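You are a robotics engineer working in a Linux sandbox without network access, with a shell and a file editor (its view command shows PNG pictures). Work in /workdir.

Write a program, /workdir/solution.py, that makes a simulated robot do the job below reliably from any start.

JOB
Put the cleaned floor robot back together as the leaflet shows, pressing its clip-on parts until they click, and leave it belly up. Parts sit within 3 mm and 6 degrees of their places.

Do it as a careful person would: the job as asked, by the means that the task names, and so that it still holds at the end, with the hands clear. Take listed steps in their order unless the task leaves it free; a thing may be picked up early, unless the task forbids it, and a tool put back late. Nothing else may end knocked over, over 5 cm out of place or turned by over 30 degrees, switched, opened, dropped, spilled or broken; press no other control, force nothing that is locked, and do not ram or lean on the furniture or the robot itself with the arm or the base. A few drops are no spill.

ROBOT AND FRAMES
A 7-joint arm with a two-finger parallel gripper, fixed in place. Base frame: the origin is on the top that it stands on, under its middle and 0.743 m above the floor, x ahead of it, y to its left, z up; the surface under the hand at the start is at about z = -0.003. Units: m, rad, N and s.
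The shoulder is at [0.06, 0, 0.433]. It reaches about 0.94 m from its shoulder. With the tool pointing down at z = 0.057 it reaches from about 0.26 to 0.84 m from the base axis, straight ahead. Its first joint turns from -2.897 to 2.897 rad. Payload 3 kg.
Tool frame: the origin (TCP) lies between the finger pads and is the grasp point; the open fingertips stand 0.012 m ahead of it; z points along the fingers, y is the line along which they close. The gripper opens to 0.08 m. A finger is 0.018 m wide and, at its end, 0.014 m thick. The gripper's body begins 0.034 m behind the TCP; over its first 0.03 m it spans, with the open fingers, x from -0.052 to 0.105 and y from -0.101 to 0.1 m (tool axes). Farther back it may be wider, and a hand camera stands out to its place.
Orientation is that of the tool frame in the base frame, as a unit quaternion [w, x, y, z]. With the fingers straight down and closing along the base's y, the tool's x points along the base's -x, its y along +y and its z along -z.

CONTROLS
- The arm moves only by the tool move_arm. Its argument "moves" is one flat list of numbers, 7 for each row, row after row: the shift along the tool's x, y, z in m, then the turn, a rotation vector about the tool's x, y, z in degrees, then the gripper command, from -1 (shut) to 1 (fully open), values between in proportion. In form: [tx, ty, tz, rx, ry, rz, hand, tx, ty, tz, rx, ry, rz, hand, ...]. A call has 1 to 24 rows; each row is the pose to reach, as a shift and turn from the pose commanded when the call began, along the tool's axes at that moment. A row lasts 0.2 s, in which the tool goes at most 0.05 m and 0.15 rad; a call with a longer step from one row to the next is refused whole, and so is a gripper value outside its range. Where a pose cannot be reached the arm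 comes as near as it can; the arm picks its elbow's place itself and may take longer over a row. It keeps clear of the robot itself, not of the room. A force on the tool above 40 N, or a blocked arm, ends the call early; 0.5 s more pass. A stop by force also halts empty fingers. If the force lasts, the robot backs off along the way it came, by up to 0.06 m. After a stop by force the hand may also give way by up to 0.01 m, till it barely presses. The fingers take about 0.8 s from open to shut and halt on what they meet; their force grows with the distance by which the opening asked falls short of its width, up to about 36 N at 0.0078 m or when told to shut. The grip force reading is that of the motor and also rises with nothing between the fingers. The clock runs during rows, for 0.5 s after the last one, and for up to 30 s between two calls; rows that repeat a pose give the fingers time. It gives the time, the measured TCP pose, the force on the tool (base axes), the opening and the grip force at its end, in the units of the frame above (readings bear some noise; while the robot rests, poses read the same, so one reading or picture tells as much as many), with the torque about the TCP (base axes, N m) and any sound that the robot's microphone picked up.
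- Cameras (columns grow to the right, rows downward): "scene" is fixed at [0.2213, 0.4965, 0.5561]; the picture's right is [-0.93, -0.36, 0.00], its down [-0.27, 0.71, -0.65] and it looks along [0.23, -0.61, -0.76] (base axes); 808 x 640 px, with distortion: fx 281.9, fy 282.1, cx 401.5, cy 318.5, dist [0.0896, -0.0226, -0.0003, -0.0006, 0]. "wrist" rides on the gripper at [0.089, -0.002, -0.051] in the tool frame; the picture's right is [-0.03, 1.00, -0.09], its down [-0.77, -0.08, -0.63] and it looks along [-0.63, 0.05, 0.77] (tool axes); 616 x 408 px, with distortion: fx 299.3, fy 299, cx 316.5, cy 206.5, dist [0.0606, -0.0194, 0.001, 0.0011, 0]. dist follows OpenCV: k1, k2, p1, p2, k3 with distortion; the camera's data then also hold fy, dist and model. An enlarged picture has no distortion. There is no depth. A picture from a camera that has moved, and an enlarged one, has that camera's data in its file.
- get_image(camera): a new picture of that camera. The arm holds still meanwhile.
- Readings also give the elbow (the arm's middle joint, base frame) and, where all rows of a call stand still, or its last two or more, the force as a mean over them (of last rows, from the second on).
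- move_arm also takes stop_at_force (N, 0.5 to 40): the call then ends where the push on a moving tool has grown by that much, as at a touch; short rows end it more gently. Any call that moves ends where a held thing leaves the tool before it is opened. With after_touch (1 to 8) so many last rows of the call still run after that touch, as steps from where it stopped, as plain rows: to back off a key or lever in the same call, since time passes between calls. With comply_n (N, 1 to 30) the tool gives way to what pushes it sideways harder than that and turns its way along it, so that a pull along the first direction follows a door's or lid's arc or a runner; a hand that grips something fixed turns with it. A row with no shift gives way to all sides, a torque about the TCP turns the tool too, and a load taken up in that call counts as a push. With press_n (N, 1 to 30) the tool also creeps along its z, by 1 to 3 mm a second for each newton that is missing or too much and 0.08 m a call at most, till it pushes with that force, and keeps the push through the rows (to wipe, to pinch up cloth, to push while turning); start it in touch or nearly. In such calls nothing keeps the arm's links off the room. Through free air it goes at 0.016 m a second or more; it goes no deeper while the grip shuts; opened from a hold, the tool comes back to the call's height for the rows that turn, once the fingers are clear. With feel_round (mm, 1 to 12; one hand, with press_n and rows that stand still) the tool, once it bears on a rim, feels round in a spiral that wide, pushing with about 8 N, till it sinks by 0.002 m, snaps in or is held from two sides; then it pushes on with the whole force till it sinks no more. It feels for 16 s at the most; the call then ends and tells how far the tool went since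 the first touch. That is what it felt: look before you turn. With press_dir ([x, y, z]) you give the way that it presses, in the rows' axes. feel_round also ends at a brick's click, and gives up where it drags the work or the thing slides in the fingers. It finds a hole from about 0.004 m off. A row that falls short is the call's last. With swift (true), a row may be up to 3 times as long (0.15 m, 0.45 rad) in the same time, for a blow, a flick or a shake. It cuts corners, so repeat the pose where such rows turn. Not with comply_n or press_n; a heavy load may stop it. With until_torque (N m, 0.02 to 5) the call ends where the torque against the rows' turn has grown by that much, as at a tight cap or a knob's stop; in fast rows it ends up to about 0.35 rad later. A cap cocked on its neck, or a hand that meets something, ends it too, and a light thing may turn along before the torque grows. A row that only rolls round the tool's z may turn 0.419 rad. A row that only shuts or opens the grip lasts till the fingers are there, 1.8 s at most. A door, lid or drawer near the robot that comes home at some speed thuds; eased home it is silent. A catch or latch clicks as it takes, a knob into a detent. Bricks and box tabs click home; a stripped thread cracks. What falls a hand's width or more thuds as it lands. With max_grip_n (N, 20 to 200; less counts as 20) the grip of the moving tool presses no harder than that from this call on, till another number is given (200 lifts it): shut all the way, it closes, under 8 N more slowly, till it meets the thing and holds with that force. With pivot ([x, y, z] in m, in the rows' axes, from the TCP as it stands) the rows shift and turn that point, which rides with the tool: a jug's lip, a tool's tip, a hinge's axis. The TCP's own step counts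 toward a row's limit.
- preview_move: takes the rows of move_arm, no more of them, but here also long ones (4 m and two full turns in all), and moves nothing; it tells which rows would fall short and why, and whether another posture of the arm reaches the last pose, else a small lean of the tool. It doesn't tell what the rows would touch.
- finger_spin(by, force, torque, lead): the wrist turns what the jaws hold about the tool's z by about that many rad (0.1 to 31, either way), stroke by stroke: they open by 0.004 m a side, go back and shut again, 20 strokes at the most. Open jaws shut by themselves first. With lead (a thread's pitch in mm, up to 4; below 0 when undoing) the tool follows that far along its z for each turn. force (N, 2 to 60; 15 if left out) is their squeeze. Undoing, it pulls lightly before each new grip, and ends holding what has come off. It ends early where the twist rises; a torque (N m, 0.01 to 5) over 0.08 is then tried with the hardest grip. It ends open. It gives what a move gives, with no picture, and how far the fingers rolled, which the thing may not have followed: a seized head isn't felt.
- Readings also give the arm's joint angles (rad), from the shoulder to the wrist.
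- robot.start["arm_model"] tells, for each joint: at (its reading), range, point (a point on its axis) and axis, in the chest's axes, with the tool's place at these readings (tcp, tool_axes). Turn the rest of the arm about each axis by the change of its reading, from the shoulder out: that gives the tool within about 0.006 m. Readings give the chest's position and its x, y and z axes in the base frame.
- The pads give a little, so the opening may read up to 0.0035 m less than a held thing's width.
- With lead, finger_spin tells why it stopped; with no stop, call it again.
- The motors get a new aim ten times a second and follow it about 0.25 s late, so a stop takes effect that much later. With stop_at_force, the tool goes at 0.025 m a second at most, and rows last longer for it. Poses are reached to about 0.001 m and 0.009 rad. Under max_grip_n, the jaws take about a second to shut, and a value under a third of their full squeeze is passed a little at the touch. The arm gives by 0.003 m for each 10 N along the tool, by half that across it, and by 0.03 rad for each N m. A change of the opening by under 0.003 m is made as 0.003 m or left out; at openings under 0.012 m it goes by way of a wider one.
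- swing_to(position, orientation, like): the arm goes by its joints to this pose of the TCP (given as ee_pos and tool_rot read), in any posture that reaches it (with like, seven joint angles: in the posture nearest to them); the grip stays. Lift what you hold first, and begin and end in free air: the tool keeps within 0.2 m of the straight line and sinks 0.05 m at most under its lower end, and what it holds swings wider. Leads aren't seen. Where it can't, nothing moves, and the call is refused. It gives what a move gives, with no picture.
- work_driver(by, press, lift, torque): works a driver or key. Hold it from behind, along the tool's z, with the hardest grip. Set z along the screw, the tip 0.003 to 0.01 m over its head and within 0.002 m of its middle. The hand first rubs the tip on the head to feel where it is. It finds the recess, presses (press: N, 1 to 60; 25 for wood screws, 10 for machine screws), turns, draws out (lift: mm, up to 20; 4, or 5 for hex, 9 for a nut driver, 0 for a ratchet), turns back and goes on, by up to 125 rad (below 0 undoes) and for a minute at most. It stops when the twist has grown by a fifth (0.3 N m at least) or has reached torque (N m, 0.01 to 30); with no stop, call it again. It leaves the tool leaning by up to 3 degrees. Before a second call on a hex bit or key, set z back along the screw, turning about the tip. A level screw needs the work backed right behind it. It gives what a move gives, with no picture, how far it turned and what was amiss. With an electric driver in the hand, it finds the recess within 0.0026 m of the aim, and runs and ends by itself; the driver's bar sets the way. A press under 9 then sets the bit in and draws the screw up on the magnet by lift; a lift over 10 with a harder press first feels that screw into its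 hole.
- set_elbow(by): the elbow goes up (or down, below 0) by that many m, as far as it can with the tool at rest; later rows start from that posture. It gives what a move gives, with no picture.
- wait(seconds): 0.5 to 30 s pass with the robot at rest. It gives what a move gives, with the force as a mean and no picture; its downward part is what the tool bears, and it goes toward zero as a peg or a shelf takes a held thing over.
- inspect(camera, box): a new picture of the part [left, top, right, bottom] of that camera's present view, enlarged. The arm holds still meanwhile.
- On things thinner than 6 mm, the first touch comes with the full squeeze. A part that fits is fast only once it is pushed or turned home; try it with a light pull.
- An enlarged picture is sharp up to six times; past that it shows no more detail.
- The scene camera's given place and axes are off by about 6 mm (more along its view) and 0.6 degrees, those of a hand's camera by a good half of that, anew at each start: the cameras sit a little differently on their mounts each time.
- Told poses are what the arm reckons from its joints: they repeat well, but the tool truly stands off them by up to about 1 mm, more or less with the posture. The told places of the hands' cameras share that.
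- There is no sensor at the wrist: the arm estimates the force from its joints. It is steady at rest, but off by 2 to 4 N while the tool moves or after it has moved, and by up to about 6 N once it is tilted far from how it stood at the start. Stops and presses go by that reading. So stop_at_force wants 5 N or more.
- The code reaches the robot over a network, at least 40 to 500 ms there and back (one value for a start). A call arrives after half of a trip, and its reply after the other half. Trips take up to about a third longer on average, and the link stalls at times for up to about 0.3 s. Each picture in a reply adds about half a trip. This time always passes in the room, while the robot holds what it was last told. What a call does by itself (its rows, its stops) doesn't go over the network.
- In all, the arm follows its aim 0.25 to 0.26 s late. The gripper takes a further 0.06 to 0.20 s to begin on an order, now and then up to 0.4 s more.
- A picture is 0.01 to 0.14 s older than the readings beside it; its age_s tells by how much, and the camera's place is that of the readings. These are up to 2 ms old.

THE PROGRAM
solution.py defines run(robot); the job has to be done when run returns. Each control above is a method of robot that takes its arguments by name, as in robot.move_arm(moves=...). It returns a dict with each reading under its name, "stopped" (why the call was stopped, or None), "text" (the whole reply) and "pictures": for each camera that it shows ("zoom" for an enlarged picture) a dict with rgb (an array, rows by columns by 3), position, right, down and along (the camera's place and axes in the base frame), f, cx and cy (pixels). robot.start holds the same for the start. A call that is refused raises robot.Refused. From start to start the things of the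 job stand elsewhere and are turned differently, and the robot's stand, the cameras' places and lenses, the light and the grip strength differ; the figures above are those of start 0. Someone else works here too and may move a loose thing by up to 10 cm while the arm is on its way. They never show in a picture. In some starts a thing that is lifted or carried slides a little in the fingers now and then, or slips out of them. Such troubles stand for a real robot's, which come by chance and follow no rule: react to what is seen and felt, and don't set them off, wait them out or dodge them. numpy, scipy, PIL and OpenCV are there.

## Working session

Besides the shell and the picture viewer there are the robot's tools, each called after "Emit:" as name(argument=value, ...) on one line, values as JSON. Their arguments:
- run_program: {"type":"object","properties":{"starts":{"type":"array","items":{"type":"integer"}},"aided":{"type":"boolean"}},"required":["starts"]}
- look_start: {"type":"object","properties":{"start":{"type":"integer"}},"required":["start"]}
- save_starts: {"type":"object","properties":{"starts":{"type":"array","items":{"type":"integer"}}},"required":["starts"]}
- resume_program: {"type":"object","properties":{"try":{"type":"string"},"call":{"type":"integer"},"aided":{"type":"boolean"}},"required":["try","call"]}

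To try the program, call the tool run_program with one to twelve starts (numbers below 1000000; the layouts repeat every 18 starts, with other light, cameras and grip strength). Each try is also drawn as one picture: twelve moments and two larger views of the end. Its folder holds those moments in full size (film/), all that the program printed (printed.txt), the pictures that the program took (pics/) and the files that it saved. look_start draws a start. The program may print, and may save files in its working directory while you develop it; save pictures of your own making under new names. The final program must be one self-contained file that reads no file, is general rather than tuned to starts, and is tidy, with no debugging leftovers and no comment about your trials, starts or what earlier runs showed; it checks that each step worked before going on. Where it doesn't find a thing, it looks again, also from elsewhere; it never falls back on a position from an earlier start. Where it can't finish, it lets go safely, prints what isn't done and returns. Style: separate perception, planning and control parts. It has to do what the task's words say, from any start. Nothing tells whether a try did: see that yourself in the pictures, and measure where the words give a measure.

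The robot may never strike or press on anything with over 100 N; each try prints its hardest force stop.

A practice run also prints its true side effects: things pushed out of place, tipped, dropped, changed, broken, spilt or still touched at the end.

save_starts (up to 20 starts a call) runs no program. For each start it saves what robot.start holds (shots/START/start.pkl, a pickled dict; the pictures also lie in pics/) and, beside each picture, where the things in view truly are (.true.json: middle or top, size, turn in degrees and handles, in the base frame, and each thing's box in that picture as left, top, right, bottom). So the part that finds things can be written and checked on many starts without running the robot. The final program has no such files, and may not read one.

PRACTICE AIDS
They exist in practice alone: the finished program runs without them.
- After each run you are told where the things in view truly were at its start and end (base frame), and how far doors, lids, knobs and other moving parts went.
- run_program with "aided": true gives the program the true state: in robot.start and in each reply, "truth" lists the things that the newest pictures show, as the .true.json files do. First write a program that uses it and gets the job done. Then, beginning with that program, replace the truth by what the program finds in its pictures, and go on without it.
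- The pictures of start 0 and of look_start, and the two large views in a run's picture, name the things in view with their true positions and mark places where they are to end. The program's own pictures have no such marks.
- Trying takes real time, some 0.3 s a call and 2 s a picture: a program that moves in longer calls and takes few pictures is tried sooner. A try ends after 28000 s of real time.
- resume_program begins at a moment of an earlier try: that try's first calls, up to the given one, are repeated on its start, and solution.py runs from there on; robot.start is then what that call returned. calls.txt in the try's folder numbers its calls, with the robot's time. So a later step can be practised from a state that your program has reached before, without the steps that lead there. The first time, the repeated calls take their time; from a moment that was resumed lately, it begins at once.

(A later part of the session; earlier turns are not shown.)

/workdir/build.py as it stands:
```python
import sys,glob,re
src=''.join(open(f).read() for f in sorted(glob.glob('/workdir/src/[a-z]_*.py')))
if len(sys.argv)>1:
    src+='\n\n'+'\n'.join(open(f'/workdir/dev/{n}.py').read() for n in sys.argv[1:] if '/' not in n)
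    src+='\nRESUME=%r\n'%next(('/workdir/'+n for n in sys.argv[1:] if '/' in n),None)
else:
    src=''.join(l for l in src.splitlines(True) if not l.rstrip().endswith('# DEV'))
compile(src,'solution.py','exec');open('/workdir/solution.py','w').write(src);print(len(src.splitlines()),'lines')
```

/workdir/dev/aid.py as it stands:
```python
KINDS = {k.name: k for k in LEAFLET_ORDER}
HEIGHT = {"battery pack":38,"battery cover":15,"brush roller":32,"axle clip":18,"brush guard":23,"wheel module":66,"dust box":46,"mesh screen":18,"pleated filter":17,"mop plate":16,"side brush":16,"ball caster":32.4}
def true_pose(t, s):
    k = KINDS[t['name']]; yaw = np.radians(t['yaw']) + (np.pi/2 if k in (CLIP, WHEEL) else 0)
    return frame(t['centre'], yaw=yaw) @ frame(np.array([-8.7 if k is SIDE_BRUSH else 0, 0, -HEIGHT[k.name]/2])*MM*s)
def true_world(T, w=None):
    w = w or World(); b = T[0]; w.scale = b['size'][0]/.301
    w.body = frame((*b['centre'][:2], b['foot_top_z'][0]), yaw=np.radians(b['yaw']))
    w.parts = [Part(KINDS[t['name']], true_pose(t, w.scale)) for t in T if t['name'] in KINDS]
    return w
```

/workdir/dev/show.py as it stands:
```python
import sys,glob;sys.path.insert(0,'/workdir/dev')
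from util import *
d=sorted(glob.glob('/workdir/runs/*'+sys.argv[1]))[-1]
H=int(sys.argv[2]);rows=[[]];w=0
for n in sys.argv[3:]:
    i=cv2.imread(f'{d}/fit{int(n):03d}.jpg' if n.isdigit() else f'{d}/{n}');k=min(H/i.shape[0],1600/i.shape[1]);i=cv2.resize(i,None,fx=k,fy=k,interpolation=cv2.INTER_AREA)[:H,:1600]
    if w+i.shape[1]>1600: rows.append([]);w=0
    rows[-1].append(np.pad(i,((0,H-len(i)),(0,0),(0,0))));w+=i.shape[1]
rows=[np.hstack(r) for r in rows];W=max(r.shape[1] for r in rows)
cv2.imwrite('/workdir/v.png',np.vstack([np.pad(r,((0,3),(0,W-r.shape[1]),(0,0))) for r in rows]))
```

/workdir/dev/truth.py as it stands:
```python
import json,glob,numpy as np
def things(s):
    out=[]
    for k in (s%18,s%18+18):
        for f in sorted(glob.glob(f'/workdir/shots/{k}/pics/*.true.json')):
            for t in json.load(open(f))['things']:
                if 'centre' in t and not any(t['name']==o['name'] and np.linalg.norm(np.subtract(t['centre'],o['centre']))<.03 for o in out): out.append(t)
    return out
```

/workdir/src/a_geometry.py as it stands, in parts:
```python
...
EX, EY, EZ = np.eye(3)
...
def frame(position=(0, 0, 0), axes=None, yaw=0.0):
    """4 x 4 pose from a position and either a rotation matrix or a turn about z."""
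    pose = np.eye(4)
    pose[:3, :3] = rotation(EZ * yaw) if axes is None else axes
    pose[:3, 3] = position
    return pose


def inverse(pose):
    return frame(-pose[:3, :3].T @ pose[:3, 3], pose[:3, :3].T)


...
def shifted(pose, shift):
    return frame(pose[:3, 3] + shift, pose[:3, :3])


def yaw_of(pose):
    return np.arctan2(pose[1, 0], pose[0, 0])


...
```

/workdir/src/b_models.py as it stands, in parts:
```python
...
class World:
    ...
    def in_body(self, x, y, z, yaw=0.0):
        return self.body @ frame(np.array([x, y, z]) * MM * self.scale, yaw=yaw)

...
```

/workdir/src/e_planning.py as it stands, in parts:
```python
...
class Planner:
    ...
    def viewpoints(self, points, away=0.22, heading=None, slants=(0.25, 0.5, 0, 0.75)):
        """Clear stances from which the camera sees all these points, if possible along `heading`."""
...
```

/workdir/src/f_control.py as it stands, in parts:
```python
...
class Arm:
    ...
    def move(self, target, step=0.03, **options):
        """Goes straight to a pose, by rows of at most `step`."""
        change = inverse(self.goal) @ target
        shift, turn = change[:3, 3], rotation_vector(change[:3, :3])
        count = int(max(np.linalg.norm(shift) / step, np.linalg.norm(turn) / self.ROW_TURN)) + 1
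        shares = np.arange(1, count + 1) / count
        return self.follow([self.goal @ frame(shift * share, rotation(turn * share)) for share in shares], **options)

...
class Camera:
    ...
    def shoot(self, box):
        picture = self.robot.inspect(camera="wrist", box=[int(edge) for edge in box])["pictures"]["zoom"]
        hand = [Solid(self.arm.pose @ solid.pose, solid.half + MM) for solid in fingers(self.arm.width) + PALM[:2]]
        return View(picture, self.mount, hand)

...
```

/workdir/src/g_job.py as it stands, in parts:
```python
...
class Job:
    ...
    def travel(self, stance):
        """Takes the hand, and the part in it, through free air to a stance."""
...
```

```bash
cd /workdir; ./lg start0 | grep -vE 'measure|body|hover|refused'
```

```text
24 26: calibrated 0.941 0.968 <0.1 1.3 1.5|-0.2 0.2 0.1> <359.9 -65.6 5.3|0 0 -103.7> 
24 26: ---- checkpoint 
26 34: grasp 0.00615 True 0.0368 0.053 
31 42: gripped 0.0365 0.0368 [0.3 -0.2 1.6] 
33 43: lifted 0.993 0.869 <-0.4 0.2 -0.4|0.3 -0.3 0.2>  #3
38 50: in hand 0.984 0.869 <0.3 0 3.5|-0.3 0.6 -0.1>  #4
40 54: entered 60.73 [0.1 0 -0.4] <0 0.4 -0.2|-0.2 0.4 -0.1> 
41 56: lowered 40.07 [-0.7 -3.4 5] <0.1 0.1 0|0.2 -0.1 -0.2> 
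43 60: left [-0.8 0 0.7] 0.0425 0 
44 60: SEATED <0.7 0.2 38.5|0.1 -0.3 0.2> 
44 60: ---- checkpoint 
47 66: grasp 0.0265 True 0.0116 0.028 
52 74: gripped 0.0107 0.0116 [0.5 -0.2 1.4] 
54 76: lifted 0.978 0.711 <1.1 0.1 -0.8|-0.4 -0.6 0>  #9
62 88: in hand 0.944 0.706 <0 -0.2 0.1|0 0.1 0.1>  #10
64 92: entered 65.17 [-1.6 -0.7 5] <-0.4 0.1 -1.6|-0.1 0 0.1> 
65 95:   > heard: snap 
65 95: pressed 64.03 [-1.6 0.4 26.8] <0.4 0.3 0|-0.3 -0.2 0> 
66 96: eased 64.03 [-1 -1.3 4.4] <0.3 0.3 0|-0.3 -0.2 0> 
68 99: left [-0.6 -0.4 0] 0.0168 1 
69 99: SEATED <-0.1 -0.2 62.0|0.3 0 -0.2> 
69 99: ---- checkpoint 
72 106: grasp 0.0217 True 0.03 0.046 
77 114: gripped 0.0297 0.03 [0.1 0.4 0.6] 
79 116: lifted 0.903 0.629 <1.0 0 -1.6|-0.1 0.8 -0.2>  #15
82 120: in hand 0.926 0.629 <0 0 0.2|0 0.1 0.2>  #16
84 123: entered 52.92 [0.2 -0.2 0.7] <-0.3 0.1 0.1|0.3 0.1 0.2> 
86 126: left [-0.6 -0.4 0] 0.0357 1 
87 126: SEATED <-0.1 -0.6 40.8|-3.0 -1.0 0.2> 
87 126: ---- checkpoint 
91 132: grasp 0.103 True 0.0165 0.032 
96 141: gripped 0.0155 0.0165 [0.5 0.5 0.7] 
98 142: lifted 0.998 0.574 <-0.1 0.2 0.1|0.1 -0.5 0>  #21
102 148: in hand 0.987 0.574 <0.1 0 0|0.1 0.2 -0.1>  #22
104 151: entered 63.92 [-0.2 -0.1 1.5] <0 0 -0.4|0.1 -0.1 -0.1> 
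105 154: pressed 62.99 [-5.6 -0.2 27.1] <-0.4 0.1 0|-0.6 -0.2 -0.2> 
106 156: eased 63.51 [-0.9 0 4.3] <-0.5 0.3 0|0 -0.2 -0.2> 
108 159: left [-0.3 0.2 0.3] 0.0215 1 
109 159: SEATED <0.1 0 60.2|-0.2 -8.7 0.2> 
109 159: ---- checkpoint 
113 166: grasp 0.0306 True 0.0165 0.032 
118 175: gripped 0.0155 0.0165 [-0.3 0.6 -0.1] 
120 176: lifted 1 0.574 <-0.7 0.2 0.3|-0.2 -0.4 0.2>  #27
122 179: in hand 0.989 0.555 <-0.1 -0.1 0.1|-0.2 0.4 0>  #28
124 182: entered 63.54 [0.6 0.1 1.1] <0.3 -0.2 0|0.1 0 0.1> 
125 185: pressed 62.82 [-4.6 0.5 26.9] <-0.2 0.2 0|0.8 0.1 0.1> 
126 187: eased 63.34 [0.2 0 2.8] <-0.1 0.1 0|0.1 0.1 0.1> 
128 190: left [0.1 -1.2 1.4] 0.0215 1 
129 190: SEATED <-0.1 0 59.4|0.1 -9.6 0.2> 
129 190: ---- checkpoint 
132 195: grasp 0.0104 True 0.0136 0.03 
137 203: gripped 0.0127 0.0136 [0.7 -1.9 0.6] 
140 205: lifted 0.962 0.467 <0.1 0.2 -0.4|0.1 0 -0.1>  #33
144 209: in hand 0.96 0.841 <0.1 -0.1 -0.1|0 0 0.1>  #34
146 213: entered 65.08 [-0.2 -1 2.9] <-0.4 -0.1 -1.5|0 -0.1 0.1> 
147 216:   > heard: snap 
147 216: pressed 63.43 [-6 1.6 27.9] <-0.4 -0.1 0|0.1 0 0.1> 
148 217: eased 63.53 [0.4 0.2 -0.9] <-0.4 -0.1 0|0.1 0 0.1> 
150 220: left [0.2 0 0.8] 0.0185 2 
152 220: SEATED <0.1 0.4 61.4|0.2 0 -0.1> 
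152 220: ---- checkpoint 
155 225: grasp 0.0342 True 0.0174 0.033 
160 234: gripped 0.017 0.0174 [1 -1.2 0.4] 
162 235: lifted 0.952 0.648 <-0.7 0.1 0.1|0.1 0.3 0.1>  #39
165 242: in hand 0.961 0.634 <-0.1 0 0.1|0.2 0.1 0>  #40
167 245: entered 63.58 [0 -0.5 -1.2] <-0.1 0.3 -0.1|0 0.1 0.2> 
168 249:   > stopped in row 16: the force on the tool changed by as much as was asked; the commanded pose now lies on the row's line, as far along as the tool got 
168 249: lowered 38.06 [0.7 -0.7 2.3] <-0.5 0.1 0|0 0.1 0.2> 
169 252:   > heard: snap 
169 252: pressed 21.22 [-4.9 3.1 24.8] <-0.6 0.2 0|0.1 0 0.2> 
170 253: eased 21.22 [0.2 0.1 1.1] <-0.6 0.1 0|0.1 0 0.2> 
172 256: left [0.3 0 0.3] 0.023 3 
173 256: SEATED <-3.9 0.5 25.6|0.2 0.9 0> 
173 256: ---- checkpoint 
176 260: grasp 1.9 False 0.0174 0.033 
181 268: gripped 0.017 0.0174 [1 0.1 0.8] 
183 270: lifted 0.99 0.617 <0.3 0.1 -0.2|0.2 -0.3 0.3>  #45
186 274: in hand 0.973 0.617 <0 0 0.3|0.1 -0.1 0>  #46
188 278: entered 63.2 [0.4 -0.3 -1.3] <0.1 0.2 0.4|0.2 -0.1 0.1> 
189 282:   > stopped in row 16: the force on the tool changed by as much as was asked; the commanded pose now lies on the row's line, as far along as the tool got 
189 282: lowered 39.02 [0.8 0.1 -0.9] <-0.1 0.7 0|0.2 -0.2 0.1> 
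190 284: pressed 24.88 [15.7 -5.7 17.8] <0.6 0.2 0.4|-0.1 -0.8 0> 
191 286: eased 24.66 [7.9 -0.2 -2.2] <3.4 1.0 2.0|0.1 -0.6 -0.3> 
193 289: left [0.3 0.6 -0.4] 0.023 3 
194 289: SEATED <-0.2 0.3 19.0|-0.7 -1.1 -1.2> 
194 289: ---- checkpoint 
198 295: grasp 0.0157 True 0.0484 0.064 
203 304: gripped 0.0478 0.0484 [-0.2 0.5 0.9] 
205 305: lifted 0.963 0.928 <0 0.3 -0.8|0 0.1 -0.4>  #51
209 312: in hand 0.979 0.928 <-0.1 -0.3 0.1|-0.4 0.2 0.2>  #52
211 315: entered 64.12 [-0.5 -0.2 0.5] <-0.2 -0.3 -0.6|-0.1 0.2 0> 
212 319:   > stopped in row 16: the force on the tool changed by as much as was asked; the commanded pose now lies on the row's line, as far along as the tool got 
212 319: lowered 38.19 [-1 -0.1 0.6] <-0.3 -0.6 0|-0.3 0.1 0> 
213 322: pressed 37.07 [-4.4 0.6 27.4] <-0.1 -1.0 0|-1.6 0.3 0.1> 
214 323: eased 37.99 [0.5 -1.3 3.4] <-0.2 -0.6 0|-0.4 0.2 0> 
216 327:   > heard: pop 
216 327: left [0.3 -0.4 -0.6] 0.0537 3 
217 327: SEATED <-1.4 0.7 29.2|0 -1.2 0> 
217 327: ---- checkpoint 
220 332: grasp 1.16 False 0.00774 0.024 
225 342: gripped 0 0.00774 [0.5 -0.5 -0.1] 
227 344: lifted 0.433 0.525 <0.8 0 0.6|0.1 -4.1 -0.2>  #57
230 347: in hand 0.591 0.535 <0.8 0 -0.4|0.1 -0.3 -0.1>  #58
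232 351: entered 75.85 [0.7 -0.2 1.2] <-0.7 0 -0.4|-0.1 0 0.1> 
233 354: lowered 51.88 [-0.2 -0.3 0.5] <-0.1 -0.2 0|-0.1 0 0.1> 
234 357: pressed 36.99 [-8.1 0.9 25.5] <1.4 -1.0 0.1|0.4 -0.5 0.1> 
235 358: eased 37.22 [1 0.1 -0.2] <0.8 -0.1 0.1|-0.1 0 0.1> 
237 366: left [0 -0.5 -1.2] 0.006 3 
238 366: SEATED <0.4 -2.2 44.7|0.1 1.8 0> 
238 366: ---- checkpoint 
241 371: grasp 0.0212 True 0.0484 0.064 
246 379: gripped 0.0475 0.0484 [0.5 -1 -0.2] 
248 380: lifted 0.985 0.888 <0.2 0.2 -0.6|0.1 0.3 -0.1>  #63
251 386: in hand 0.976 0.888 <0.1 0 0|0 0.3 0>  #64
253 390: entered 75.83 [-0.3 0 0.4] <-0.6 -0.4 -0.3|0 0.2 0.2> 
254 391: lowered 71.59 [0.4 -0.4 0.1] <0.1 0.5 0|0 0 0.2> 
255 393: pressed 70.46 [-5.7 2.3 27.5] <-0.5 -0.9 0|0.1 0.1 0> 
256 395: eased 70.56 [-0.6 -0.5 5.2] <0 -0.7 0|0.1 0.1 0.2> 
258 398: left [-0.7 -1.7 -1] 0.0535 3 
259 398: SEATED <0.2 0.6 68.3|-0.1 0 -0.2> 
259 398: ---- checkpoint 
262 403: grasp 2.22 False 0.031 0.047 
268 414: gripped 0.0307 0.031 [-2.5 -0.4 1.6] 
270 415: lifted 0.968 0.486 <-0.3 0.2 0.2|0 0.6 0>  #69
276 428: in hand 1 0.481 <0.3 -0.1 -0.2|0 -0.4 0>  #70
278 432: entered 79.63 [-2.9 -2 29.2] <4.3 -0.6 -6.7|-0.9 0 -0.6> 
279 449:   > the tool went since the first touch: [-0.0013, -0.0139, 0.0047] 
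279 449: felt 82.99 [4.4 2.3 7.6] <10.9 -2.7 7.0|6.0 -2.7 4.1> 
280 450:   > stopped in row 4: the force on the tool changed by as much as was asked; the commanded pose now lies on the row's line, as far along as the tool got 
280 450: lowered 82.84 [2.4 1.6 4.3] <11.0 -2.4 7.0|5.7 -2.7 4.0> 
281 453: pressed 81.61 [3.2 13.2 23.7] <11.5 -3.6 7.0|5.4 -3.1 3.9> 
282 455: eased 83.12 [0.5 0 1.7] <11.7 -1.3 7.8|6.1 -2.5 3.9> 
284 457: left [2 0.6 0.6] 0.0365 3 
285 457: SEATED <3.6 2.1 86.1|-1.4 -2.3 -0.8> 
285 457: ---- checkpoint 
289 463: grasp 0.244 True 0.0232 0.039 
294 474: gripped 0.0217 0.0232 [0.3 -1.2 1.3] 
296 475: lifted 0.964 0.632 <-0.6 0.1 0.3|0 -1.8 0.5>  #75
298 478: in hand 0.414 0.688 <-0.3 -0.3 0.3|0.1 -3.2 0.3>  #76
300 481:   > heard: thud | stopped in row 5: the held thing left the tool 
300 481: entered 76.34 [-0.7 -0.2 0] <0 0 0|0 0 0> 
301 500:   > the tool went since the first touch: [0.0044, 0.0014, 0] 
301 500: felt 57.32 [4.9 -3.6 8.7] <4.5 4.1 0.4|0 -0.3 0> 
302 502: pressed 57.22 [2.5 -2.1 27.7] <4.5 4.1 0.4|0 -0.4 0.9> 
303 504: eased 57.31 [-0.1 -0.5 4.6] <4.3 2.7 0.4|0.1 0 1.0> 
305 507: left [0.4 -1.8 -0.8] 0.006 3 
306 507: SEATED <-1.3 4.2 64.6|-5.1 0.6 -0.6> 
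306 507: ---- checkpoint 
309 514: grasp 0.00518 True 0.0232 0.039 
314 522: gripped 0.0217 0.0232 [0 -0.8 1.2] 
316 523: lifted 0.982 0.504 <-0.4 0.2 -0.4|-0.2 1.2 0.1>  #81
320 529: in hand 0.952 0.55 <0.4 0 -0.3|0.1 -0.1 0>  #82
322 532: entered 75.03 [-0.7 -0.5 0.7] <0.1 -0.2 -0.3|0.2 -0.3 -0.2> 
323 534: lowered 68.62 [-1 -1.1 5.1] <0.6 -0.1 0|0.2 -0.2 -0.1> 
324 536: pressed 67.9 [1.6 0.9 26] <0 0.1 0|-0.1 0.1 -0.1> 
325 538: eased 68.01 [1 -0.7 4] <0 0.1 0|-0.1 0.3 -0.1> 
327 541: left [0.8 1 0.6] 0.0278 3 
328 541: SEATED <-0.2 -0.3 65.7|1.1 0.2 0.5> 
328 541: ---- checkpoint 
332 549: grasp 0.013 True 0.0269 0.043 
337 557: gripped 0.025 0.0269 [0.5 -0.8 -1.1] 
339 558: lifted 0.983 0.665 <-0.4 0.2 0.4|-0.1 0.4 0>  #87
345 569: in hand 0.978 0.665 <0.3 -0.1 -0.1|0 -0.2 0>  #88
347 572: entered 67.27 [-0.8 -1 12.6] <-0.3 -0.6 -3.7|-0.3 -0.2 0.1> 
348 589:   > the tool went since the first touch: [0.0007, 0.0032, -0.0001] 
348 589: felt 67.25 [-0.8 -0.9 9] <1.2 -3.5 0|-0.2 -0.3 1.2> 
349 591:   > stopped in row 3: the force on the tool changed by as much as was asked; the commanded pose now lies on the row's line, as far along as the tool got 
349 591: lowered 67.15 [0.5 -1 3.3] <1.8 -3.5 0|-0.2 -0.3 0.1> 
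351 594: left [0.1 -1.6 -0.9] 0.031 3 
352 594: SEATED <-3.6 2.5 65.6|0.2 -0.4 1.9> 
352 594: real time 732.2 cpu 26.2 
```

```bash
cd /workdir; ./lg start0 'body' | cut -c1-80; python3 dev/show.py 017_start0 330 6 21 24 30 42 54 84 88 89 90
```

```text
38 50: body 0.945 0.484 <-0.2 0.2 -0.2|0.1 0 0>  #5
62 88: body 0.94 0.406 <0 -0.2 -0.1|0 0 0>  #11
82 120: body 0.961 0.318 <0.1 0.3 0|-0.1 0 0>  #17
102 148: body 0.97 0.287 <0.2 -0.3 0.1|0.1 0 0>  #23
122 179: body 0.984 0.266 <-0.2 0.1 0|0 0 0.1>  #29
144 209: body 0.982 0.288 <-0.1 -0.1 -0.1|0 0 0>  #35
165 242: body 0.984 0.113 <0.3 0.3 0.1|0 0 0>  #41
186 274: body 0.873 0.0691 <-0.3 0.4 -0.4|0 0 0.1>  #47
209 312: body 0.899 0.0972 <-0.6 -2.4 0.6|-0.1 0 0.6>  #53
230 347: body 0.869 0.0919 <-0.5 -1.1 0|0 0.1 0.1>  #59
251 386: body 0.909 0.0677 <0.3 0.2 -0.1|0 0 0>  #65
276 428: body 0.988 0.0329 <-0.2 0.2 -0.1|0 0 0>  #71
298 478: body 0.406 0.22 <-1.1 -1.1 -1.5|0 0.2 -0.1>  #77
320 529: body 0.412 0.0691 <-1.0 -0.9 -0.1|0 0 0.1>  #83
345 569: body 0.362 0.107 <-0.1 0.6 0.1|0 0 0.1>  #89
```

View /workdir/v.png

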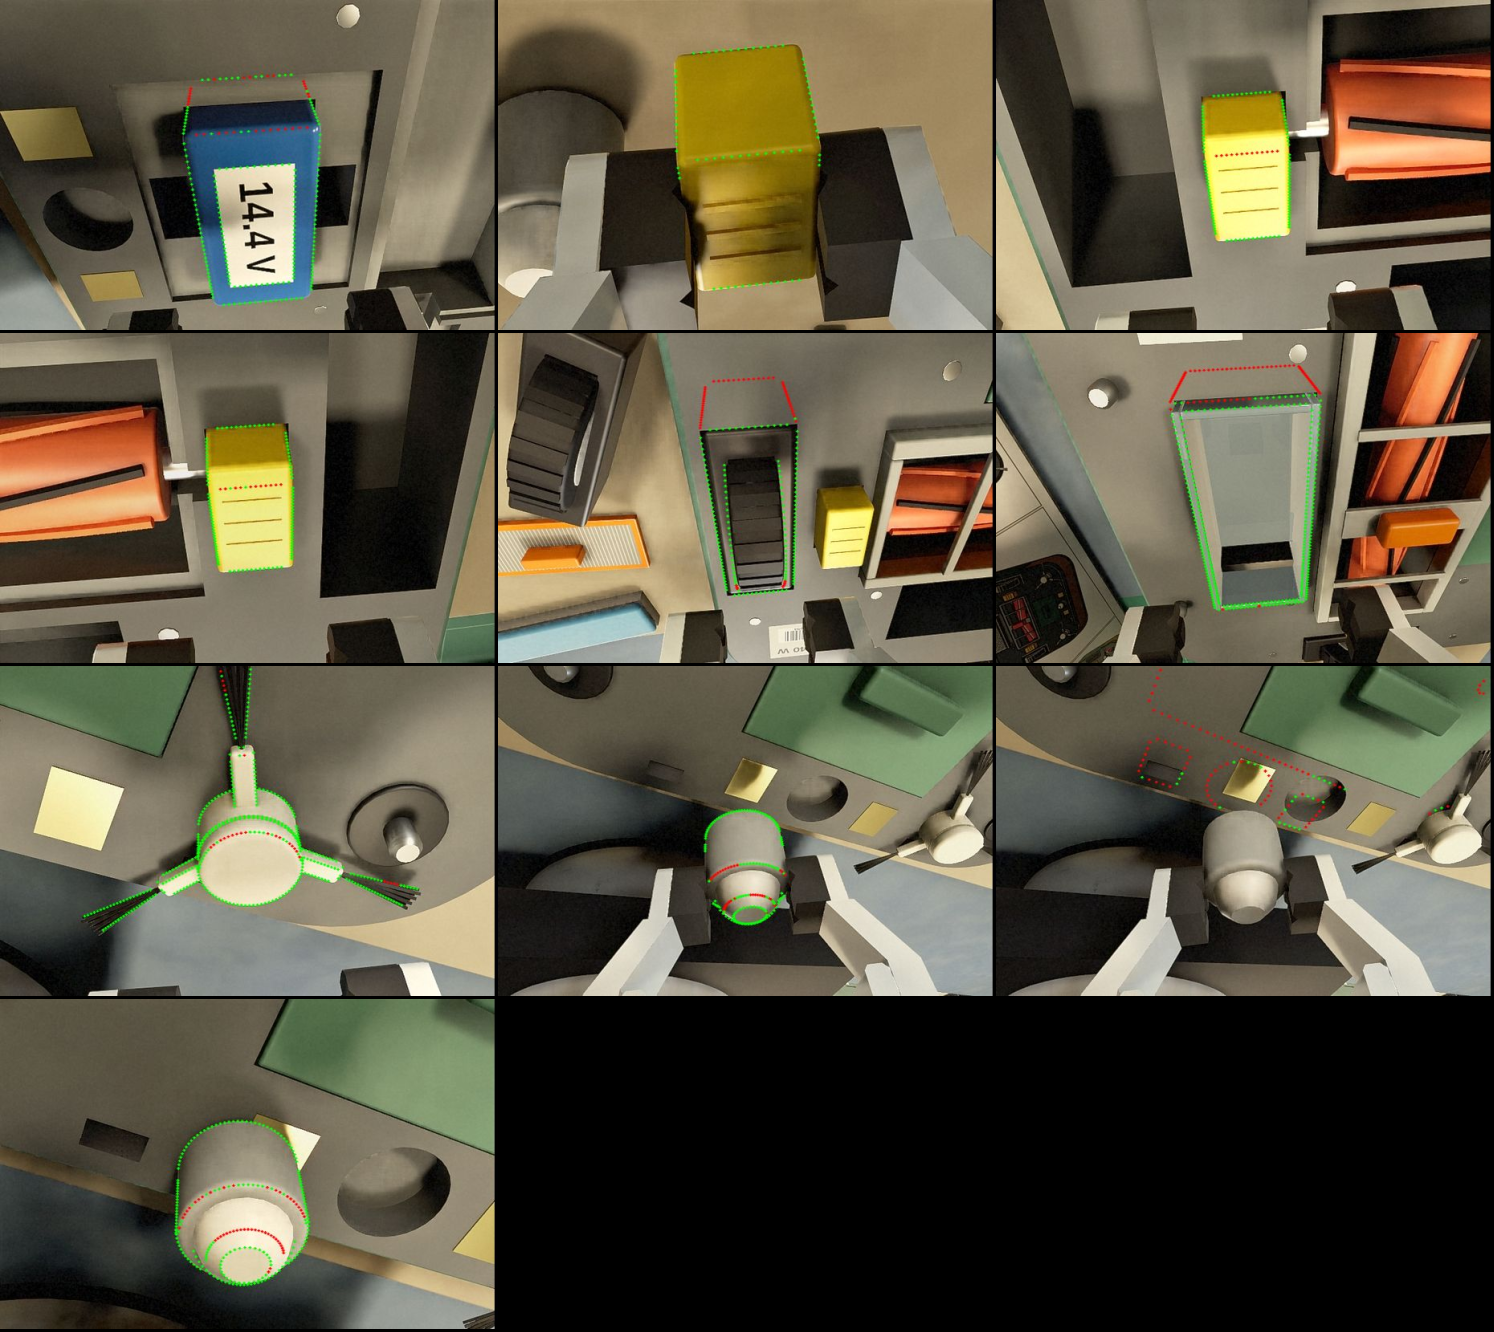

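```bash
cd /workdir; cat > dev/x2.py <<'E'
def _r(self):
    world, planner, arm, cam = self.world, self.planner, self.arm, self.camera
    out = []
    def tiles(tag, rows=(0, 330)):
        for l, r in ((0, 330), (286, 616)):
            v = cam.shoot((l, rows[0], r, rows[1])); out.append((tag, arm.robot.last['pictures']['zoom'], arm.pose, arm.robot.truth))
    world.body = frame((2, 0, 0))
    arm.move(shifted(arm.goal, EZ * .08), .045)
    self.travel(next(planner.viewpoints(np.array([[.48, 0, 0]]), .62, 0, (0,))))
    tiles('over')
    true_world(arm.robot.start['truth'], world); parts, world.parts = world.parts, []
    yaw = yaw_of(world.body)
    for x in (-340, 340):
        t = world.in_body(x, 0, 0)[:3, 3]
        self.travel(next(planner.viewpoints(t[None], .55, None, (0, .25, .5))))
        tiles('side')
    t = world.in_body(0, 280, 120)[:3, 3]
    self.travel(next(planner.viewpoints(t[None], .5, yaw + np.pi / 2, (.5, .25, 0))))
    tiles('leaf')
    _pickle.dump((out, arm.robot.start), open('survey.pkl', 'wb'))
Job.run = _r
E
python3 build.py aid devlog x2; python3 -c "
exec(open('dev/meas.py').read()); exec(open('dev/aid.py').read())
from truth import things
for s in range(18):
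    w=true_world(things(s));P=np.array([(inverse(w.body)@p.pose)[:2,3] for p in w.parts]);print(s,P.min(0),P.max(0),end='; ')
"
```

```text
1273 lines
0 [-0.43 -0.21] [0.44 0.15]; 1 [-0.5  -0.34] [0.44 0.23]; 2 [-0.46 -0.28] [0.43 0.21]; 3 [-0.45 -0.19] [0.46 0.23]; 4 [-0.44 -0.25] [0.43 0.23]; 5 [-0.49 -0.26] [0.47 0.19]; 6 [-0.48 -0.14] [0.44 0.21]; 7 [-0.5  -0.17] [0.41 0.2 ]; 8 [-0.5  -0.22] [0.44 0.2 ]; 9 [-0.47 -0.27] [0.41 0.15]; 10 [-0.46 -0.24] [0.43 0.21]; 11 [-0.45 -0.21] [0.44 0.15]; 12 [-0.44 -0.18] [0.43 0.19]; 13 [-0.48 -0.27] [0.4  0.19]; 14 [-0.49 -0.15] [0.43 0.17]; 15 [-0.46 -0.3 ] [0.47 0.16]; 16 [-0.39 -0.29] [0.47 0.13]; 17 [-0.43 -0.23] [0.46 0.13]; 
```

Emit:
run_program(starts=[18,19,20,21,22,23,24,25,26], aided=true)

```text
start 18: the program ran to its end; ended at 15 s after 14 calls; force stops 0; side effects: none; picture: runs/018_start18/film.png
truly, at the start (base frame, m): floor robot body middle [0.36, -0.066, 0.042], turned -104.0 degrees; battery pack middle [0.142, -0.341, 0.023], turned -88.0 degrees; brush roller middle [0.436, 0.285, 0.02], turned -101.0 degrees; dust box middle [0.251, 0.36, 0.027], turned 92.0 degrees; mesh screen middle [0.369, -0.314, 0.013], turned 74.0 degrees; pleated filter middle [0.273, -0.498, 0.013], turned 73.0 degrees; battery cover middle [0.119, -0.445, 0.012], turned 148.0 degrees; brush guard middle [0.531, 0.272, 0.015], turned -80.0 degrees; axle clip middle [0.322, 0.283, 0.013], turned 91.0 degrees; wheel module middle [0.356, 0.151, 0.036], turned -128.0 degrees; side brush middle [0.279, 0.201, 0.012], turned 47.0 degrees; axle clip middle [0.331, 0.388, 0.013], turned 87.0 degrees; wheel module middle [0.297, -0.247, 0.036], turned -133.0 degrees; side brush middle [0.282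, -0.337, 0.012], turned -7.0 degrees; ball caster middle [0.358, 0.248, 0.02], turned 102.0 degrees; mop plate middle [0.435, -0.384, 0.012], turned -93.0 degrees
truly, at the end (base frame, m): floor robot body middle [0.36, -0.066, 0.042], turned -104.0 degrees; battery pack middle [0.142, -0.341, 0.023], turned -88.0 degrees; brush roller middle [0.436, 0.285, 0.02], turned -101.0 degrees; dust box middle [0.251, 0.36, 0.027], turned 92.0 degrees; mesh screen middle [0.369, -0.314, 0.013], turned 74.0 degrees; pleated filter middle [0.273, -0.498, 0.013], turned 73.0 degrees; battery cover middle [0.119, -0.445, 0.012], turned 148.0 degrees; brush guard middle [0.531, 0.272, 0.015], turned -80.0 degrees; axle clip middle [0.322, 0.283, 0.013], turned 91.0 degrees; wheel module middle [0.356, 0.151, 0.036], turned -128.0 degrees; side brush middle [0.279, 0.201, 0.012], turned 47.0 degrees; axle clip middle [0.331, 0.388, 0.013], turned 87.0 degrees; wheel module middle [0.297, -0.247, 0.036], turned -133.0 degrees; side brush middle [0.282, -0.337, 0.012], turned -7.0 degrees; ball caster middle [0.358, 0.248, 0.02], turned 102.0 degrees; mop plate middle [0.435, -0.384, 0.012], turned -93.0 degrees

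start 19: the program ran to its end; ended at 14 s after 14 calls; force stops 0; side effects: none; picture: runs/018_start19/film.png
truly, at the start (base frame, m): floor robot body middle [0.459, -0.126, 0.04], turned -159.0 degrees; battery pack middle [0.184, -0.124, 0.021], turned -78.0 degrees; brush roller middle [0.891, 0.154, 0.01], turned 116.0 degrees; dust box middle [0.714, 0.215, 0.025], turned 180.0 degrees; mesh screen middle [0.276, -0.294, 0.011], turned 29.0 degrees; pleated filter middle [0.086, -0.387, 0.008], turned 111.0 degrees; battery cover middle [0.068, -0.212, 0.01], turned 118.0 degrees; brush guard middle [0.816, -0.051, 0.014], turned -23.0 degrees; axle clip middle [0.54, 0.274, 0.003], turned 59.0 degrees; wheel module middle [0.616, 0.026, 0.035], turned 49.0 degrees; side brush middle [0.564, 0.137, 0.01], turned 151.0 degrees; axle clip middle [0.78, 0.148, 0.011], turned 170.0 degrees; wheel module middle [0.289, -0.197, 0.035], turned 35.0 degrees; side brush middle [0.199, -0.26, 0.01], turned 6.0 degrees; ball caster middle [0.728, 0.133, 0.018], turned 78.0 degrees; mop plate middle [0.256, -0.448, 0.009], turned 177.0 degrees
truly, at the end (base frame, m): floor robot body middle [0.459, -0.126, 0.04], turned -159.0 degrees; battery pack middle [0.184, -0.124, 0.021], turned -78.0 degrees; brush roller middle [0.891, 0.154, 0.01], turned 116.0 degrees; dust box middle [0.714, 0.215, 0.025], turned 180.0 degrees; mesh screen middle [0.276, -0.294, 0.011], turned 29.0 degrees; pleated filter middle [0.086, -0.387, 0.008], turned 111.0 degrees; battery cover middle [0.068, -0.212, 0.01], turned 118.0 degrees; brush guard middle [0.816, -0.051, 0.014], turned -23.0 degrees; axle clip middle [0.54, 0.274, 0.003], turned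 59.0 degrees; wheel module middle [0.616, 0.026, 0.035], turned 49.0 degrees; side brush middle [0.564, 0.137, 0.01], turned 151.0 degrees; axle clip middle [0.78, 0.148, 0.011], turned 170.0 degrees; wheel module middle [0.289, -0.197, 0.035], turned 35.0 degrees; side brush middle [0.199, -0.26, 0.01], turned 6.0 degrees; ball caster middle [0.728, 0.133, 0.018], turned 78.0 degrees; mop plate middle [0.256, -0.448, 0.009], turned 177.0 degrees

start 20: the program ran to its end; ended at 15 s after 14 calls; force stops 0; side effects: none; picture: runs/018_start20/film.png
truly, at the start (base frame, m): floor robot body middle [0.42, -0.026, 0.036], turned -130.0 degrees; battery pack middle [0.156, -0.173, 0.017], turned 173.0 degrees; brush roller middle [0.619, 0.234, 0.014], turned -40.0 degrees; dust box middle [0.588, 0.428, 0.019], turned -107.0 degrees; mesh screen middle [0.343, -0.242, 0.008], turned 157.0 degrees; pleated filter middle [0.136, -0.349, 0.007], turned -6.0 degrees; battery cover middle [0.04, -0.258, 0.006], turned -11.0 degrees; brush guard middle [0.764, 0.128, 0.009], turned -33.0 degrees; axle clip middle [0.651, 0.385, 0.0], turned -155.0 degrees; wheel module middle [0.52, 0.16, 0.03], turned -152.0 degrees; side brush middle [0.454, 0.261, 0.007], turned 11.0 degrees; axle clip middle [0.387, 0.363, 0.0], turned 176.0 degrees; wheel module middle [0.267, -0.169, 0.03], turned 56.0 degrees; side brush middle [0.219, -0.244, 0.007], turned -161.0 degrees; ball caster middle [0.604, 0.331, 0.015], turned 112.0 degrees; mop plate middle [0.339, -0.442, 0.005], turned -60.0 degrees
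truly, at the end (base frame, m): floor robot body middle [0.42, -0.026, 0.036], turned -130.0 degrees; battery pack middle [0.156, -0.173, 0.017], turned 173.0 degrees; brush roller middle [0.619, 0.234, 0.014], turned -40.0 degrees; dust box middle [0.588, 0.428, 0.019], turned -107.0 degrees; mesh screen middle [0.343, -0.242, 0.008], turned 157.0 degrees; pleated filter middle [0.136, -0.349, 0.007], turned -6.0 degrees; battery cover middle [0.04, -0.258, 0.006], turned -11.0 degrees; brush guard middle [0.764, 0.128, 0.009], turned -33.0 degrees; axle clip middle [0.651, 0.385, 0.0], turned -155.0 degrees; wheel module middle [0.52, 0.16, 0.03], turned -152.0 degrees; side brush middle [0.454, 0.261, 0.007], turned 11.0 degrees; axle clip middle [0.387, 0.363, 0.0], turned 176.0 degrees; wheel module middle [0.267, -0.169, 0.03], turned 56.0 degrees; side brush middle [0.219, -0.244, 0.007], turned -161.0 degrees; ball caster middle [0.604, 0.331, 0.015], turned 112.0 degrees; mop plate middle [0.339, -0.442, 0.005], turned -60.0 degrees

start 21: the program ran to its end; ended at 16 s after 13 calls; force stops 0; side effects: none; picture: runs/018_start21/film.png
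truly, at the start (base frame, m): floor robot body middle [0.452, 0.403, 0.04], turned 141.0 degrees; battery pack middle [0.274, 0.632, 0.022], turned 177.0 degrees; brush roller middle [0.71, 0.235, 0.019], turned 14.0 degrees; dust box middle [0.829, 0.344, 0.026], turned -43.0 degrees; mesh screen middle [0.203, 0.469, 0.013], turned -39.0 degrees; pleated filter middle [0.036, 0.564, 0.012], turned 92.0 degrees; battery cover middle [0.09, 0.692, 0.01], turned 4.0 degrees; brush guard middle [0.668, 0.092, 0.015], turned -70.0 degrees; axle clip middle [0.823, 0.275, 0.013], turned 89.0 degrees; wheel module middle [0.621, 0.322, 0.035], turned -26.0 degrees; side brush middle [0.704, 0.403, 0.012], turned -60.0 degrees; axle clip middle [0.855, 0.19, 0.005], turned 132.0 degrees; wheel module middle [0.287, 0.503, 0.035], turned 140.0 degrees; side brush middle [0.209, 0.551, 0.012], turned -24.0 degrees; ball caster middle [0.679, 0.334, 0.02], turned -3.0 degrees; mop plate middle [0.062, 0.423, 0.01], turned -39.0 degrees
truly, at the end (base frame, m): floor robot body middle [0.452, 0.403, 0.04], turned 141.0 degrees; battery pack middle [0.274, 0.632, 0.022], turned 177.0 degrees; brush roller middle [0.71, 0.235, 0.019], turned 14.0 degrees; dust box middle [0.829, 0.344, 0.026], turned -43.0 degrees; mesh screen middle [0.203, 0.469, 0.013], turned -39.0 degrees; pleated filter middle [0.036, 0.564, 0.012], turned 92.0 degrees; battery cover middle [0.09, 0.692, 0.01], turned 4.0 degrees; brush guard middle [0.668, 0.092, 0.015], turned -70.0 degrees; axle clip middle [0.823, 0.275, 0.013], turned 89.0 degrees; wheel module middle [0.621, 0.322, 0.035], turned -26.0 degrees; side brush middle [0.704, 0.403, 0.012], turned -60.0 degrees; axle clip middle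 [0.855, 0.19, 0.005], turned 132.0 degrees; wheel module middle [0.287, 0.503, 0.035], turned 140.0 degrees; side brush middle [0.209, 0.551, 0.012], turned -24.0 degrees; ball caster middle [0.679, 0.334, 0.02], turned -3.0 degrees; mop plate middle [0.062, 0.423, 0.01], turned -39.0 degrees

start 22: the program ran to its end; ended at 16 s after 14 calls; force stops 0; side effects: none; picture: runs/018_start22/film.png
truly, at the start (base frame, m): floor robot body middle [0.48, 0.014, 0.042], turned -132.0 degrees; battery pack middle [0.235, -0.089, 0.023], turned 41.0 degrees; brush roller middle [0.824, 0.273, 0.02], turned -127.0 degrees; dust box middle [0.631, 0.422, 0.027], turned 8.0 degrees; mesh screen middle [0.378, -0.193, 0.013], turned -138.0 degrees; pleated filter middle [0.22, -0.321, 0.012], turned -43.0 degrees; battery cover middle [0.097, -0.224, 0.011], turned -25.0 degrees; brush guard middle [0.85, 0.08, 0.013], turned 123.0 degrees; axle clip middle [0.651, 0.222, 0.013], turned -80.0 degrees; wheel module middle [0.607, 0.168, 0.037], turned 22.0 degrees; side brush middle [0.547, 0.313, 0.012], turned 33.0 degrees; axle clip middle [0.745, 0.367, 0.013], turned -69.0 degrees; wheel module middle [0.339, -0.127, 0.037], turned -144.0 degrees; side brush middle [0.269, -0.18, 0.012], turned 116.0 degrees; ball caster middle [0.455, 0.355, 0.012], turned 34.0 degrees; mop plate middle [0.358, -0.335, 0.012], turned 60.0 degrees
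truly, at the end (base frame, m): floor robot body middle [0.48, 0.014, 0.042], turned -132.0 degrees; battery pack middle [0.235, -0.089, 0.023], turned 41.0 degrees; brush roller middle [0.824, 0.273, 0.02], turned -127.0 degrees; dust box middle [0.631, 0.422, 0.027], turned 8.0 degrees; mesh screen middle [0.378, -0.193, 0.013], turned -138.0 degrees; pleated filter middle [0.22, -0.321, 0.012], turned -43.0 degrees; battery cover middle [0.097, -0.224, 0.011], turned -25.0 degrees; brush guard middle [0.85, 0.08, 0.013], turned 123.0 degrees; axle clip middle [0.651, 0.222, 0.013], turned -80.0 degrees; wheel module middle [0.607, 0.168, 0.037], turned 22.0 degrees; side brush middle [0.547, 0.313, 0.012], turned 33.0 degrees; axle clip middle [0.745, 0.367, 0.013], turned -69.0 degrees; wheel module middle [0.339, -0.127, 0.037], turned -144.0 degrees; side brush middle [0.269, -0.18, 0.012], turned 116.0 degrees; ball caster middle [0.455, 0.355, 0.012], turned 34.0 degrees; mop plate middle [0.358, -0.335, 0.012], turned 60.0 degrees

start 23: the program ran to its end; ended at 21 s after 14 calls; force stops 0; side effects: none; picture: runs/018_start23/film.png
truly, at the start (base frame, m): floor robot body middle [0.369, 0.126, 0.039], turned -79.0 degrees; battery pack middle [0.475, -0.33, 0.017], turned 93.0 degrees; brush roller middle [0.352, 0.453, 0.017], turned -84.0 degrees; dust box middle [0.189, 0.501, 0.024], turned 70.0 degrees; mesh screen middle [0.453, -0.082, 0.011], turned 90.0 degrees; pleated filter middle [0.34, -0.334, 0.008], turned -7.0 degrees; battery cover middle [0.281, -0.249, 0.009], turned 99.0 degrees; brush guard middle [0.485, 0.522, 0.013], turned -143.0 degrees; axle clip middle [0.246, 0.441, 0.011], turned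 24.0 degrees; wheel module middle [0.312, 0.326, 0.034], turned 70.0 degrees; side brush middle [0.195, 0.359, 0.01], turned 36.0 degrees; axle clip middle [0.055, 0.355, 0.003], turned 8.0 degrees; wheel module middle [0.352, -0.069, 0.034], turned 103.0 degrees; side brush middle [0.358, -0.143, 0.01], turned 120.0 degrees; ball caster middle [0.256, 0.599, 0.01], turned 80.0 degrees; mop plate middle [0.532, -0.157, 0.01], turned 95.0 degrees
truly, at the end (base frame, m): floor robot body middle [0.369, 0.126, 0.039], turned -79.0 degrees; battery pack middle [0.475, -0.33, 0.017], turned 93.0 degrees; brush roller middle [0.352, 0.453, 0.017], turned -84.0 degrees; dust box middle [0.189, 0.501, 0.024], turned 70.0 degrees; mesh screen middle [0.453, -0.082, 0.011], turned 90.0 degrees; pleated filter middle [0.34, -0.334, 0.008], turned -7.0 degrees; battery cover middle [0.281, -0.249, 0.009], turned 99.0 degrees; brush guard middle [0.485, 0.522, 0.013], turned -143.0 degrees; axle clip middle [0.246, 0.441, 0.011], turned 24.0 degrees; wheel module middle [0.312, 0.326, 0.034], turned 70.0 degrees; side brush middle [0.195, 0.359, 0.01], turned 36.0 degrees; axle clip middle [0.055, 0.355, 0.003], turned 8.0 degrees; wheel module middle [0.352, -0.069, 0.034], turned 103.0 degrees; side brush middle [0.358, -0.143, 0.01], turned 120.0 degrees; ball caster middle [0.256, 0.599, 0.01], turned 80.0 degrees; mop plate middle [0.532, -0.157, 0.01], turned 95.0 degrees

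start 24: the program ran to its end; ended at 13 s after 14 calls; force stops 0; side effects: none; picture: runs/018_start24/film.png
truly, at the start (base frame, m): floor robot body middle [0.364, 0.072, 0.038], turned -94.0 degrees; battery pack middle [0.235, -0.134, 0.019], turned 81.0 degrees; brush roller middle [0.484, 0.506, 0.015], turned 78.0 degrees; dust box middle [0.265, 0.493, 0.023], turned -134.0 degrees; mesh screen middle [0.427, -0.153, 0.009], turned 83.0 degrees; pleated filter middle [0.39, -0.304, 0.008], turned -66.0 degrees; battery cover middle [0.191, -0.352, 0.007], turned -131.0 degrees; brush guard middle [0.597, 0.42, 0.008], turned -97.0 degrees; axle clip middle [0.363, 0.558, 0.001], turned -138.0 degrees; wheel module middle [0.368, 0.257, 0.032], turned 92.0 degrees; side brush middle [0.329, 0.327, 0.008], turned -50.0 degrees; axle clip middle [0.354, 0.486, 0.009], turned -51.0 degrees; wheel module middle [0.34, -0.131, 0.032], turned 85.0 degrees; side brush middle [0.322, -0.212, 0.008], turned 119.0 degrees; ball caster middle [0.329, 0.413, 0.016], turned -122.0 degrees; mop plate middle [0.498, -0.239, 0.008], turned -90.0 degrees
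truly, at the end (base frame, m): floor robot body middle [0.364, 0.072, 0.038], turned -94.0 degrees; battery pack middle [0.235, -0.134, 0.019], turned 81.0 degrees; brush roller middle [0.484, 0.506, 0.015], turned 78.0 degrees; dust box middle [0.265, 0.493, 0.023], turned -134.0 degrees; mesh screen middle [0.427, -0.153, 0.009], turned 83.0 degrees; pleated filter middle [0.39, -0.304, 0.008], turned -66.0 degrees; battery cover middle [0.191, -0.352, 0.007], turned -131.0 degrees; brush guard middle [0.597, 0.42, 0.008], turned -97.0 degrees; axle clip middle [0.363, 0.558, 0.001], turned -138.0 degrees; wheel module middle [0.368, 0.257, 0.032], turned 92.0 degrees; side brush middle [0.329, 0.327, 0.008], turned -50.0 degrees; axle clip middle [0.354, 0.486, 0.009], turned -51.0 degrees; wheel module middle [0.34, -0.131, 0.032], turned 85.0 degrees; side brush middle [0.322, -0.212, 0.008], turned 119.0 degrees; ball caster middle [0.329, 0.413, 0.016], turned -122.0 degrees; mop plate middle [0.498, -0.239, 0.008], turned -90.0 degrees

start 25: the program ran to its end; ended at 13 s after 14 calls; force stops 0; side effects: none; picture: runs/018_start25/film.png
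truly, at the start (base frame, m): floor robot body middle [0.403, 0.101, 0.037], turned -96.0 degrees; battery pack middle [0.22, -0.105, 0.018], turned -126.0 degrees; brush roller middle [0.538, 0.516, 0.015], turned -81.0 degrees; dust box middle [0.335, 0.496, 0.022], turned -157.0 degrees; mesh screen middle [0.422, -0.119, 0.009], turned 51.0 degrees; pleated filter middle [0.363, -0.259, 0.008], turned -12.0 degrees; battery cover middle [0.189, -0.284, 0.007], turned 19.0 degrees; brush guard middle [0.639, 0.437, 0.011], turned 118.0 degrees; axle clip middle [0.337, 0.557, 0.009], turned 35.0 degrees; wheel module middle [0.44, 0.296, 0.032], turned -112.0 degrees; side brush middle [0.316, 0.362, 0.008], turned -172.0 degrees; axle clip middle [0.466, 0.593, 0.001], turned 1.0 degrees; wheel module middle [0.341, -0.097, 0.032], turned 87.0 degrees; side brush middle [0.314, -0.184, 0.008], turned -49.0 degrees; ball caster middle [0.436, 0.36, 0.016], turned 44.0 degrees; mop plate middle [0.468, -0.267, 0.008], turned -83.0 degrees
truly, at the end (base frame, m): floor robot body middle [0.403, 0.101, 0.037], turned -96.0 degrees; battery pack middle [0.22, -0.105, 0.018], turned -126.0 degrees; brush roller middle [0.538, 0.516, 0.015], turned -81.0 degrees; dust box middle [0.335, 0.496, 0.022], turned -157.0 degrees; mesh screen middle [0.422, -0.119, 0.009], turned 51.0 degrees; pleated filter middle [0.363, -0.259, 0.008], turned -12.0 degrees; battery cover middle [0.189, -0.284, 0.007], turned 19.0 degrees; brush guard middle [0.639, 0.437, 0.011], turned 118.0 degrees; axle clip middle [0.337, 0.557, 0.009], turned 35.0 degrees; wheel module middle [0.44, 0.296, 0.032], turned -112.0 degrees; side brush middle [0.316, 0.362, 0.008], turned -172.0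 degrees; axle clip middle [0.466, 0.593, 0.001], turned 1.0 degrees; wheel module middle [0.341, -0.097, 0.032], turned 87.0 degrees; side brush middle [0.314, -0.184, 0.008], turned -49.0 degrees; ball caster middle [0.436, 0.36, 0.016], turned 44.0 degrees; mop plate middle [0.468, -0.267, 0.008], turned -83.0 degrees

start 26: the program ran to its end; ended at 20 s after 14 calls; force stops 0; side effects: none; picture: runs/018_start26/film.png
truly, at the start (base frame, m): floor robot body middle [0.38, 0.065, 0.043], turned -87.0 degrees; battery pack middle [0.236, -0.21, 0.024], turned -132.0 degrees; brush roller middle [0.431, 0.41, 0.021], turned -95.0 degrees; dust box middle [0.381, 0.564, 0.025], turned -155.0 degrees; mesh screen middle [0.422, -0.184, 0.014], turned 76.0 degrees; pleated filter middle [0.377, -0.371, 0.014], turned 152.0 degrees; battery cover middle [0.228, -0.332, 0.013], turned -132.0 degrees; brush guard middle [0.563, 0.441, 0.017], turned -125.0 degrees; axle clip middle [0.275, 0.455, 0.014], turned 62.0 degrees; wheel module middle [0.367, 0.267, 0.038], turned 116.0 degrees; side brush middle [0.258, 0.324, 0.013], turned -146.0 degrees; axle clip middle [0.264, 0.404, 0.014], turned 111.0 degrees; wheel module middle [0.338, -0.13, 0.038], turned 77.0 degrees; side brush middle [0.32, -0.218, 0.013], turned 144.0 degrees; ball caster middle [0.147, 0.356, 0.013], turned -103.0 degrees; mop plate middle [0.506, -0.246, 0.013], turned 103.0 degrees
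truly, at the end (base frame, m): floor robot body middle [0.38, 0.065, 0.043], turned -87.0 degrees; battery pack middle [0.236, -0.21, 0.024], turned -132.0 degrees; brush roller middle [0.431, 0.41, 0.021], turned -95.0 degrees; dust box middle [0.381, 0.564, 0.025], turned -155.0 degrees; mesh screen middle [0.422, -0.184, 0.014], turned 76.0 degrees; pleated filter middle [0.377, -0.371, 0.014], turned 152.0 degrees; battery cover middle [0.228, -0.332, 0.013], turned -132.0 degrees; brush guard middle [0.563, 0.441, 0.017], turned -125.0 degrees; axle clip middle [0.275, 0.455, 0.014], turned 62.0 degrees; wheel module middle [0.367, 0.267, 0.038], turned 116.0 degrees; side brush middle [0.258, 0.324, 0.013], turned -146.0 degrees; axle clip middle [0.264, 0.404, 0.014], turned 111.0 degrees; wheel module middle [0.338, -0.13, 0.038], turned 77.0 degrees; side brush middle [0.32, -0.218, 0.013], turned 144.0 degrees; ball caster middle [0.147, 0.356, 0.013], turned -103.0 degrees; mop plate middle [0.506, -0.246, 0.013], turned 103.0 degrees
```

```bash
cd /workdir; for s in 18 19 20 21 22 23 24 25 26; do ./lg start$s; done
```

```text
14 14: real time 13.46 cpu 0.634 
14 13: real time 12.42 cpu 0.732 
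14 14: real time 12.63 cpu 0.566 
13 15: real time 12.84 cpu 0.757 
14 16: real time 13.32 cpu 0.625 
14 20: real time 16.27 cpu 0.694 
14 13: real time 12.18 cpu 0.655 
14 13: real time 11.26 cpu 0.613 
14 18: real time 15.58 cpu 0.495 
```

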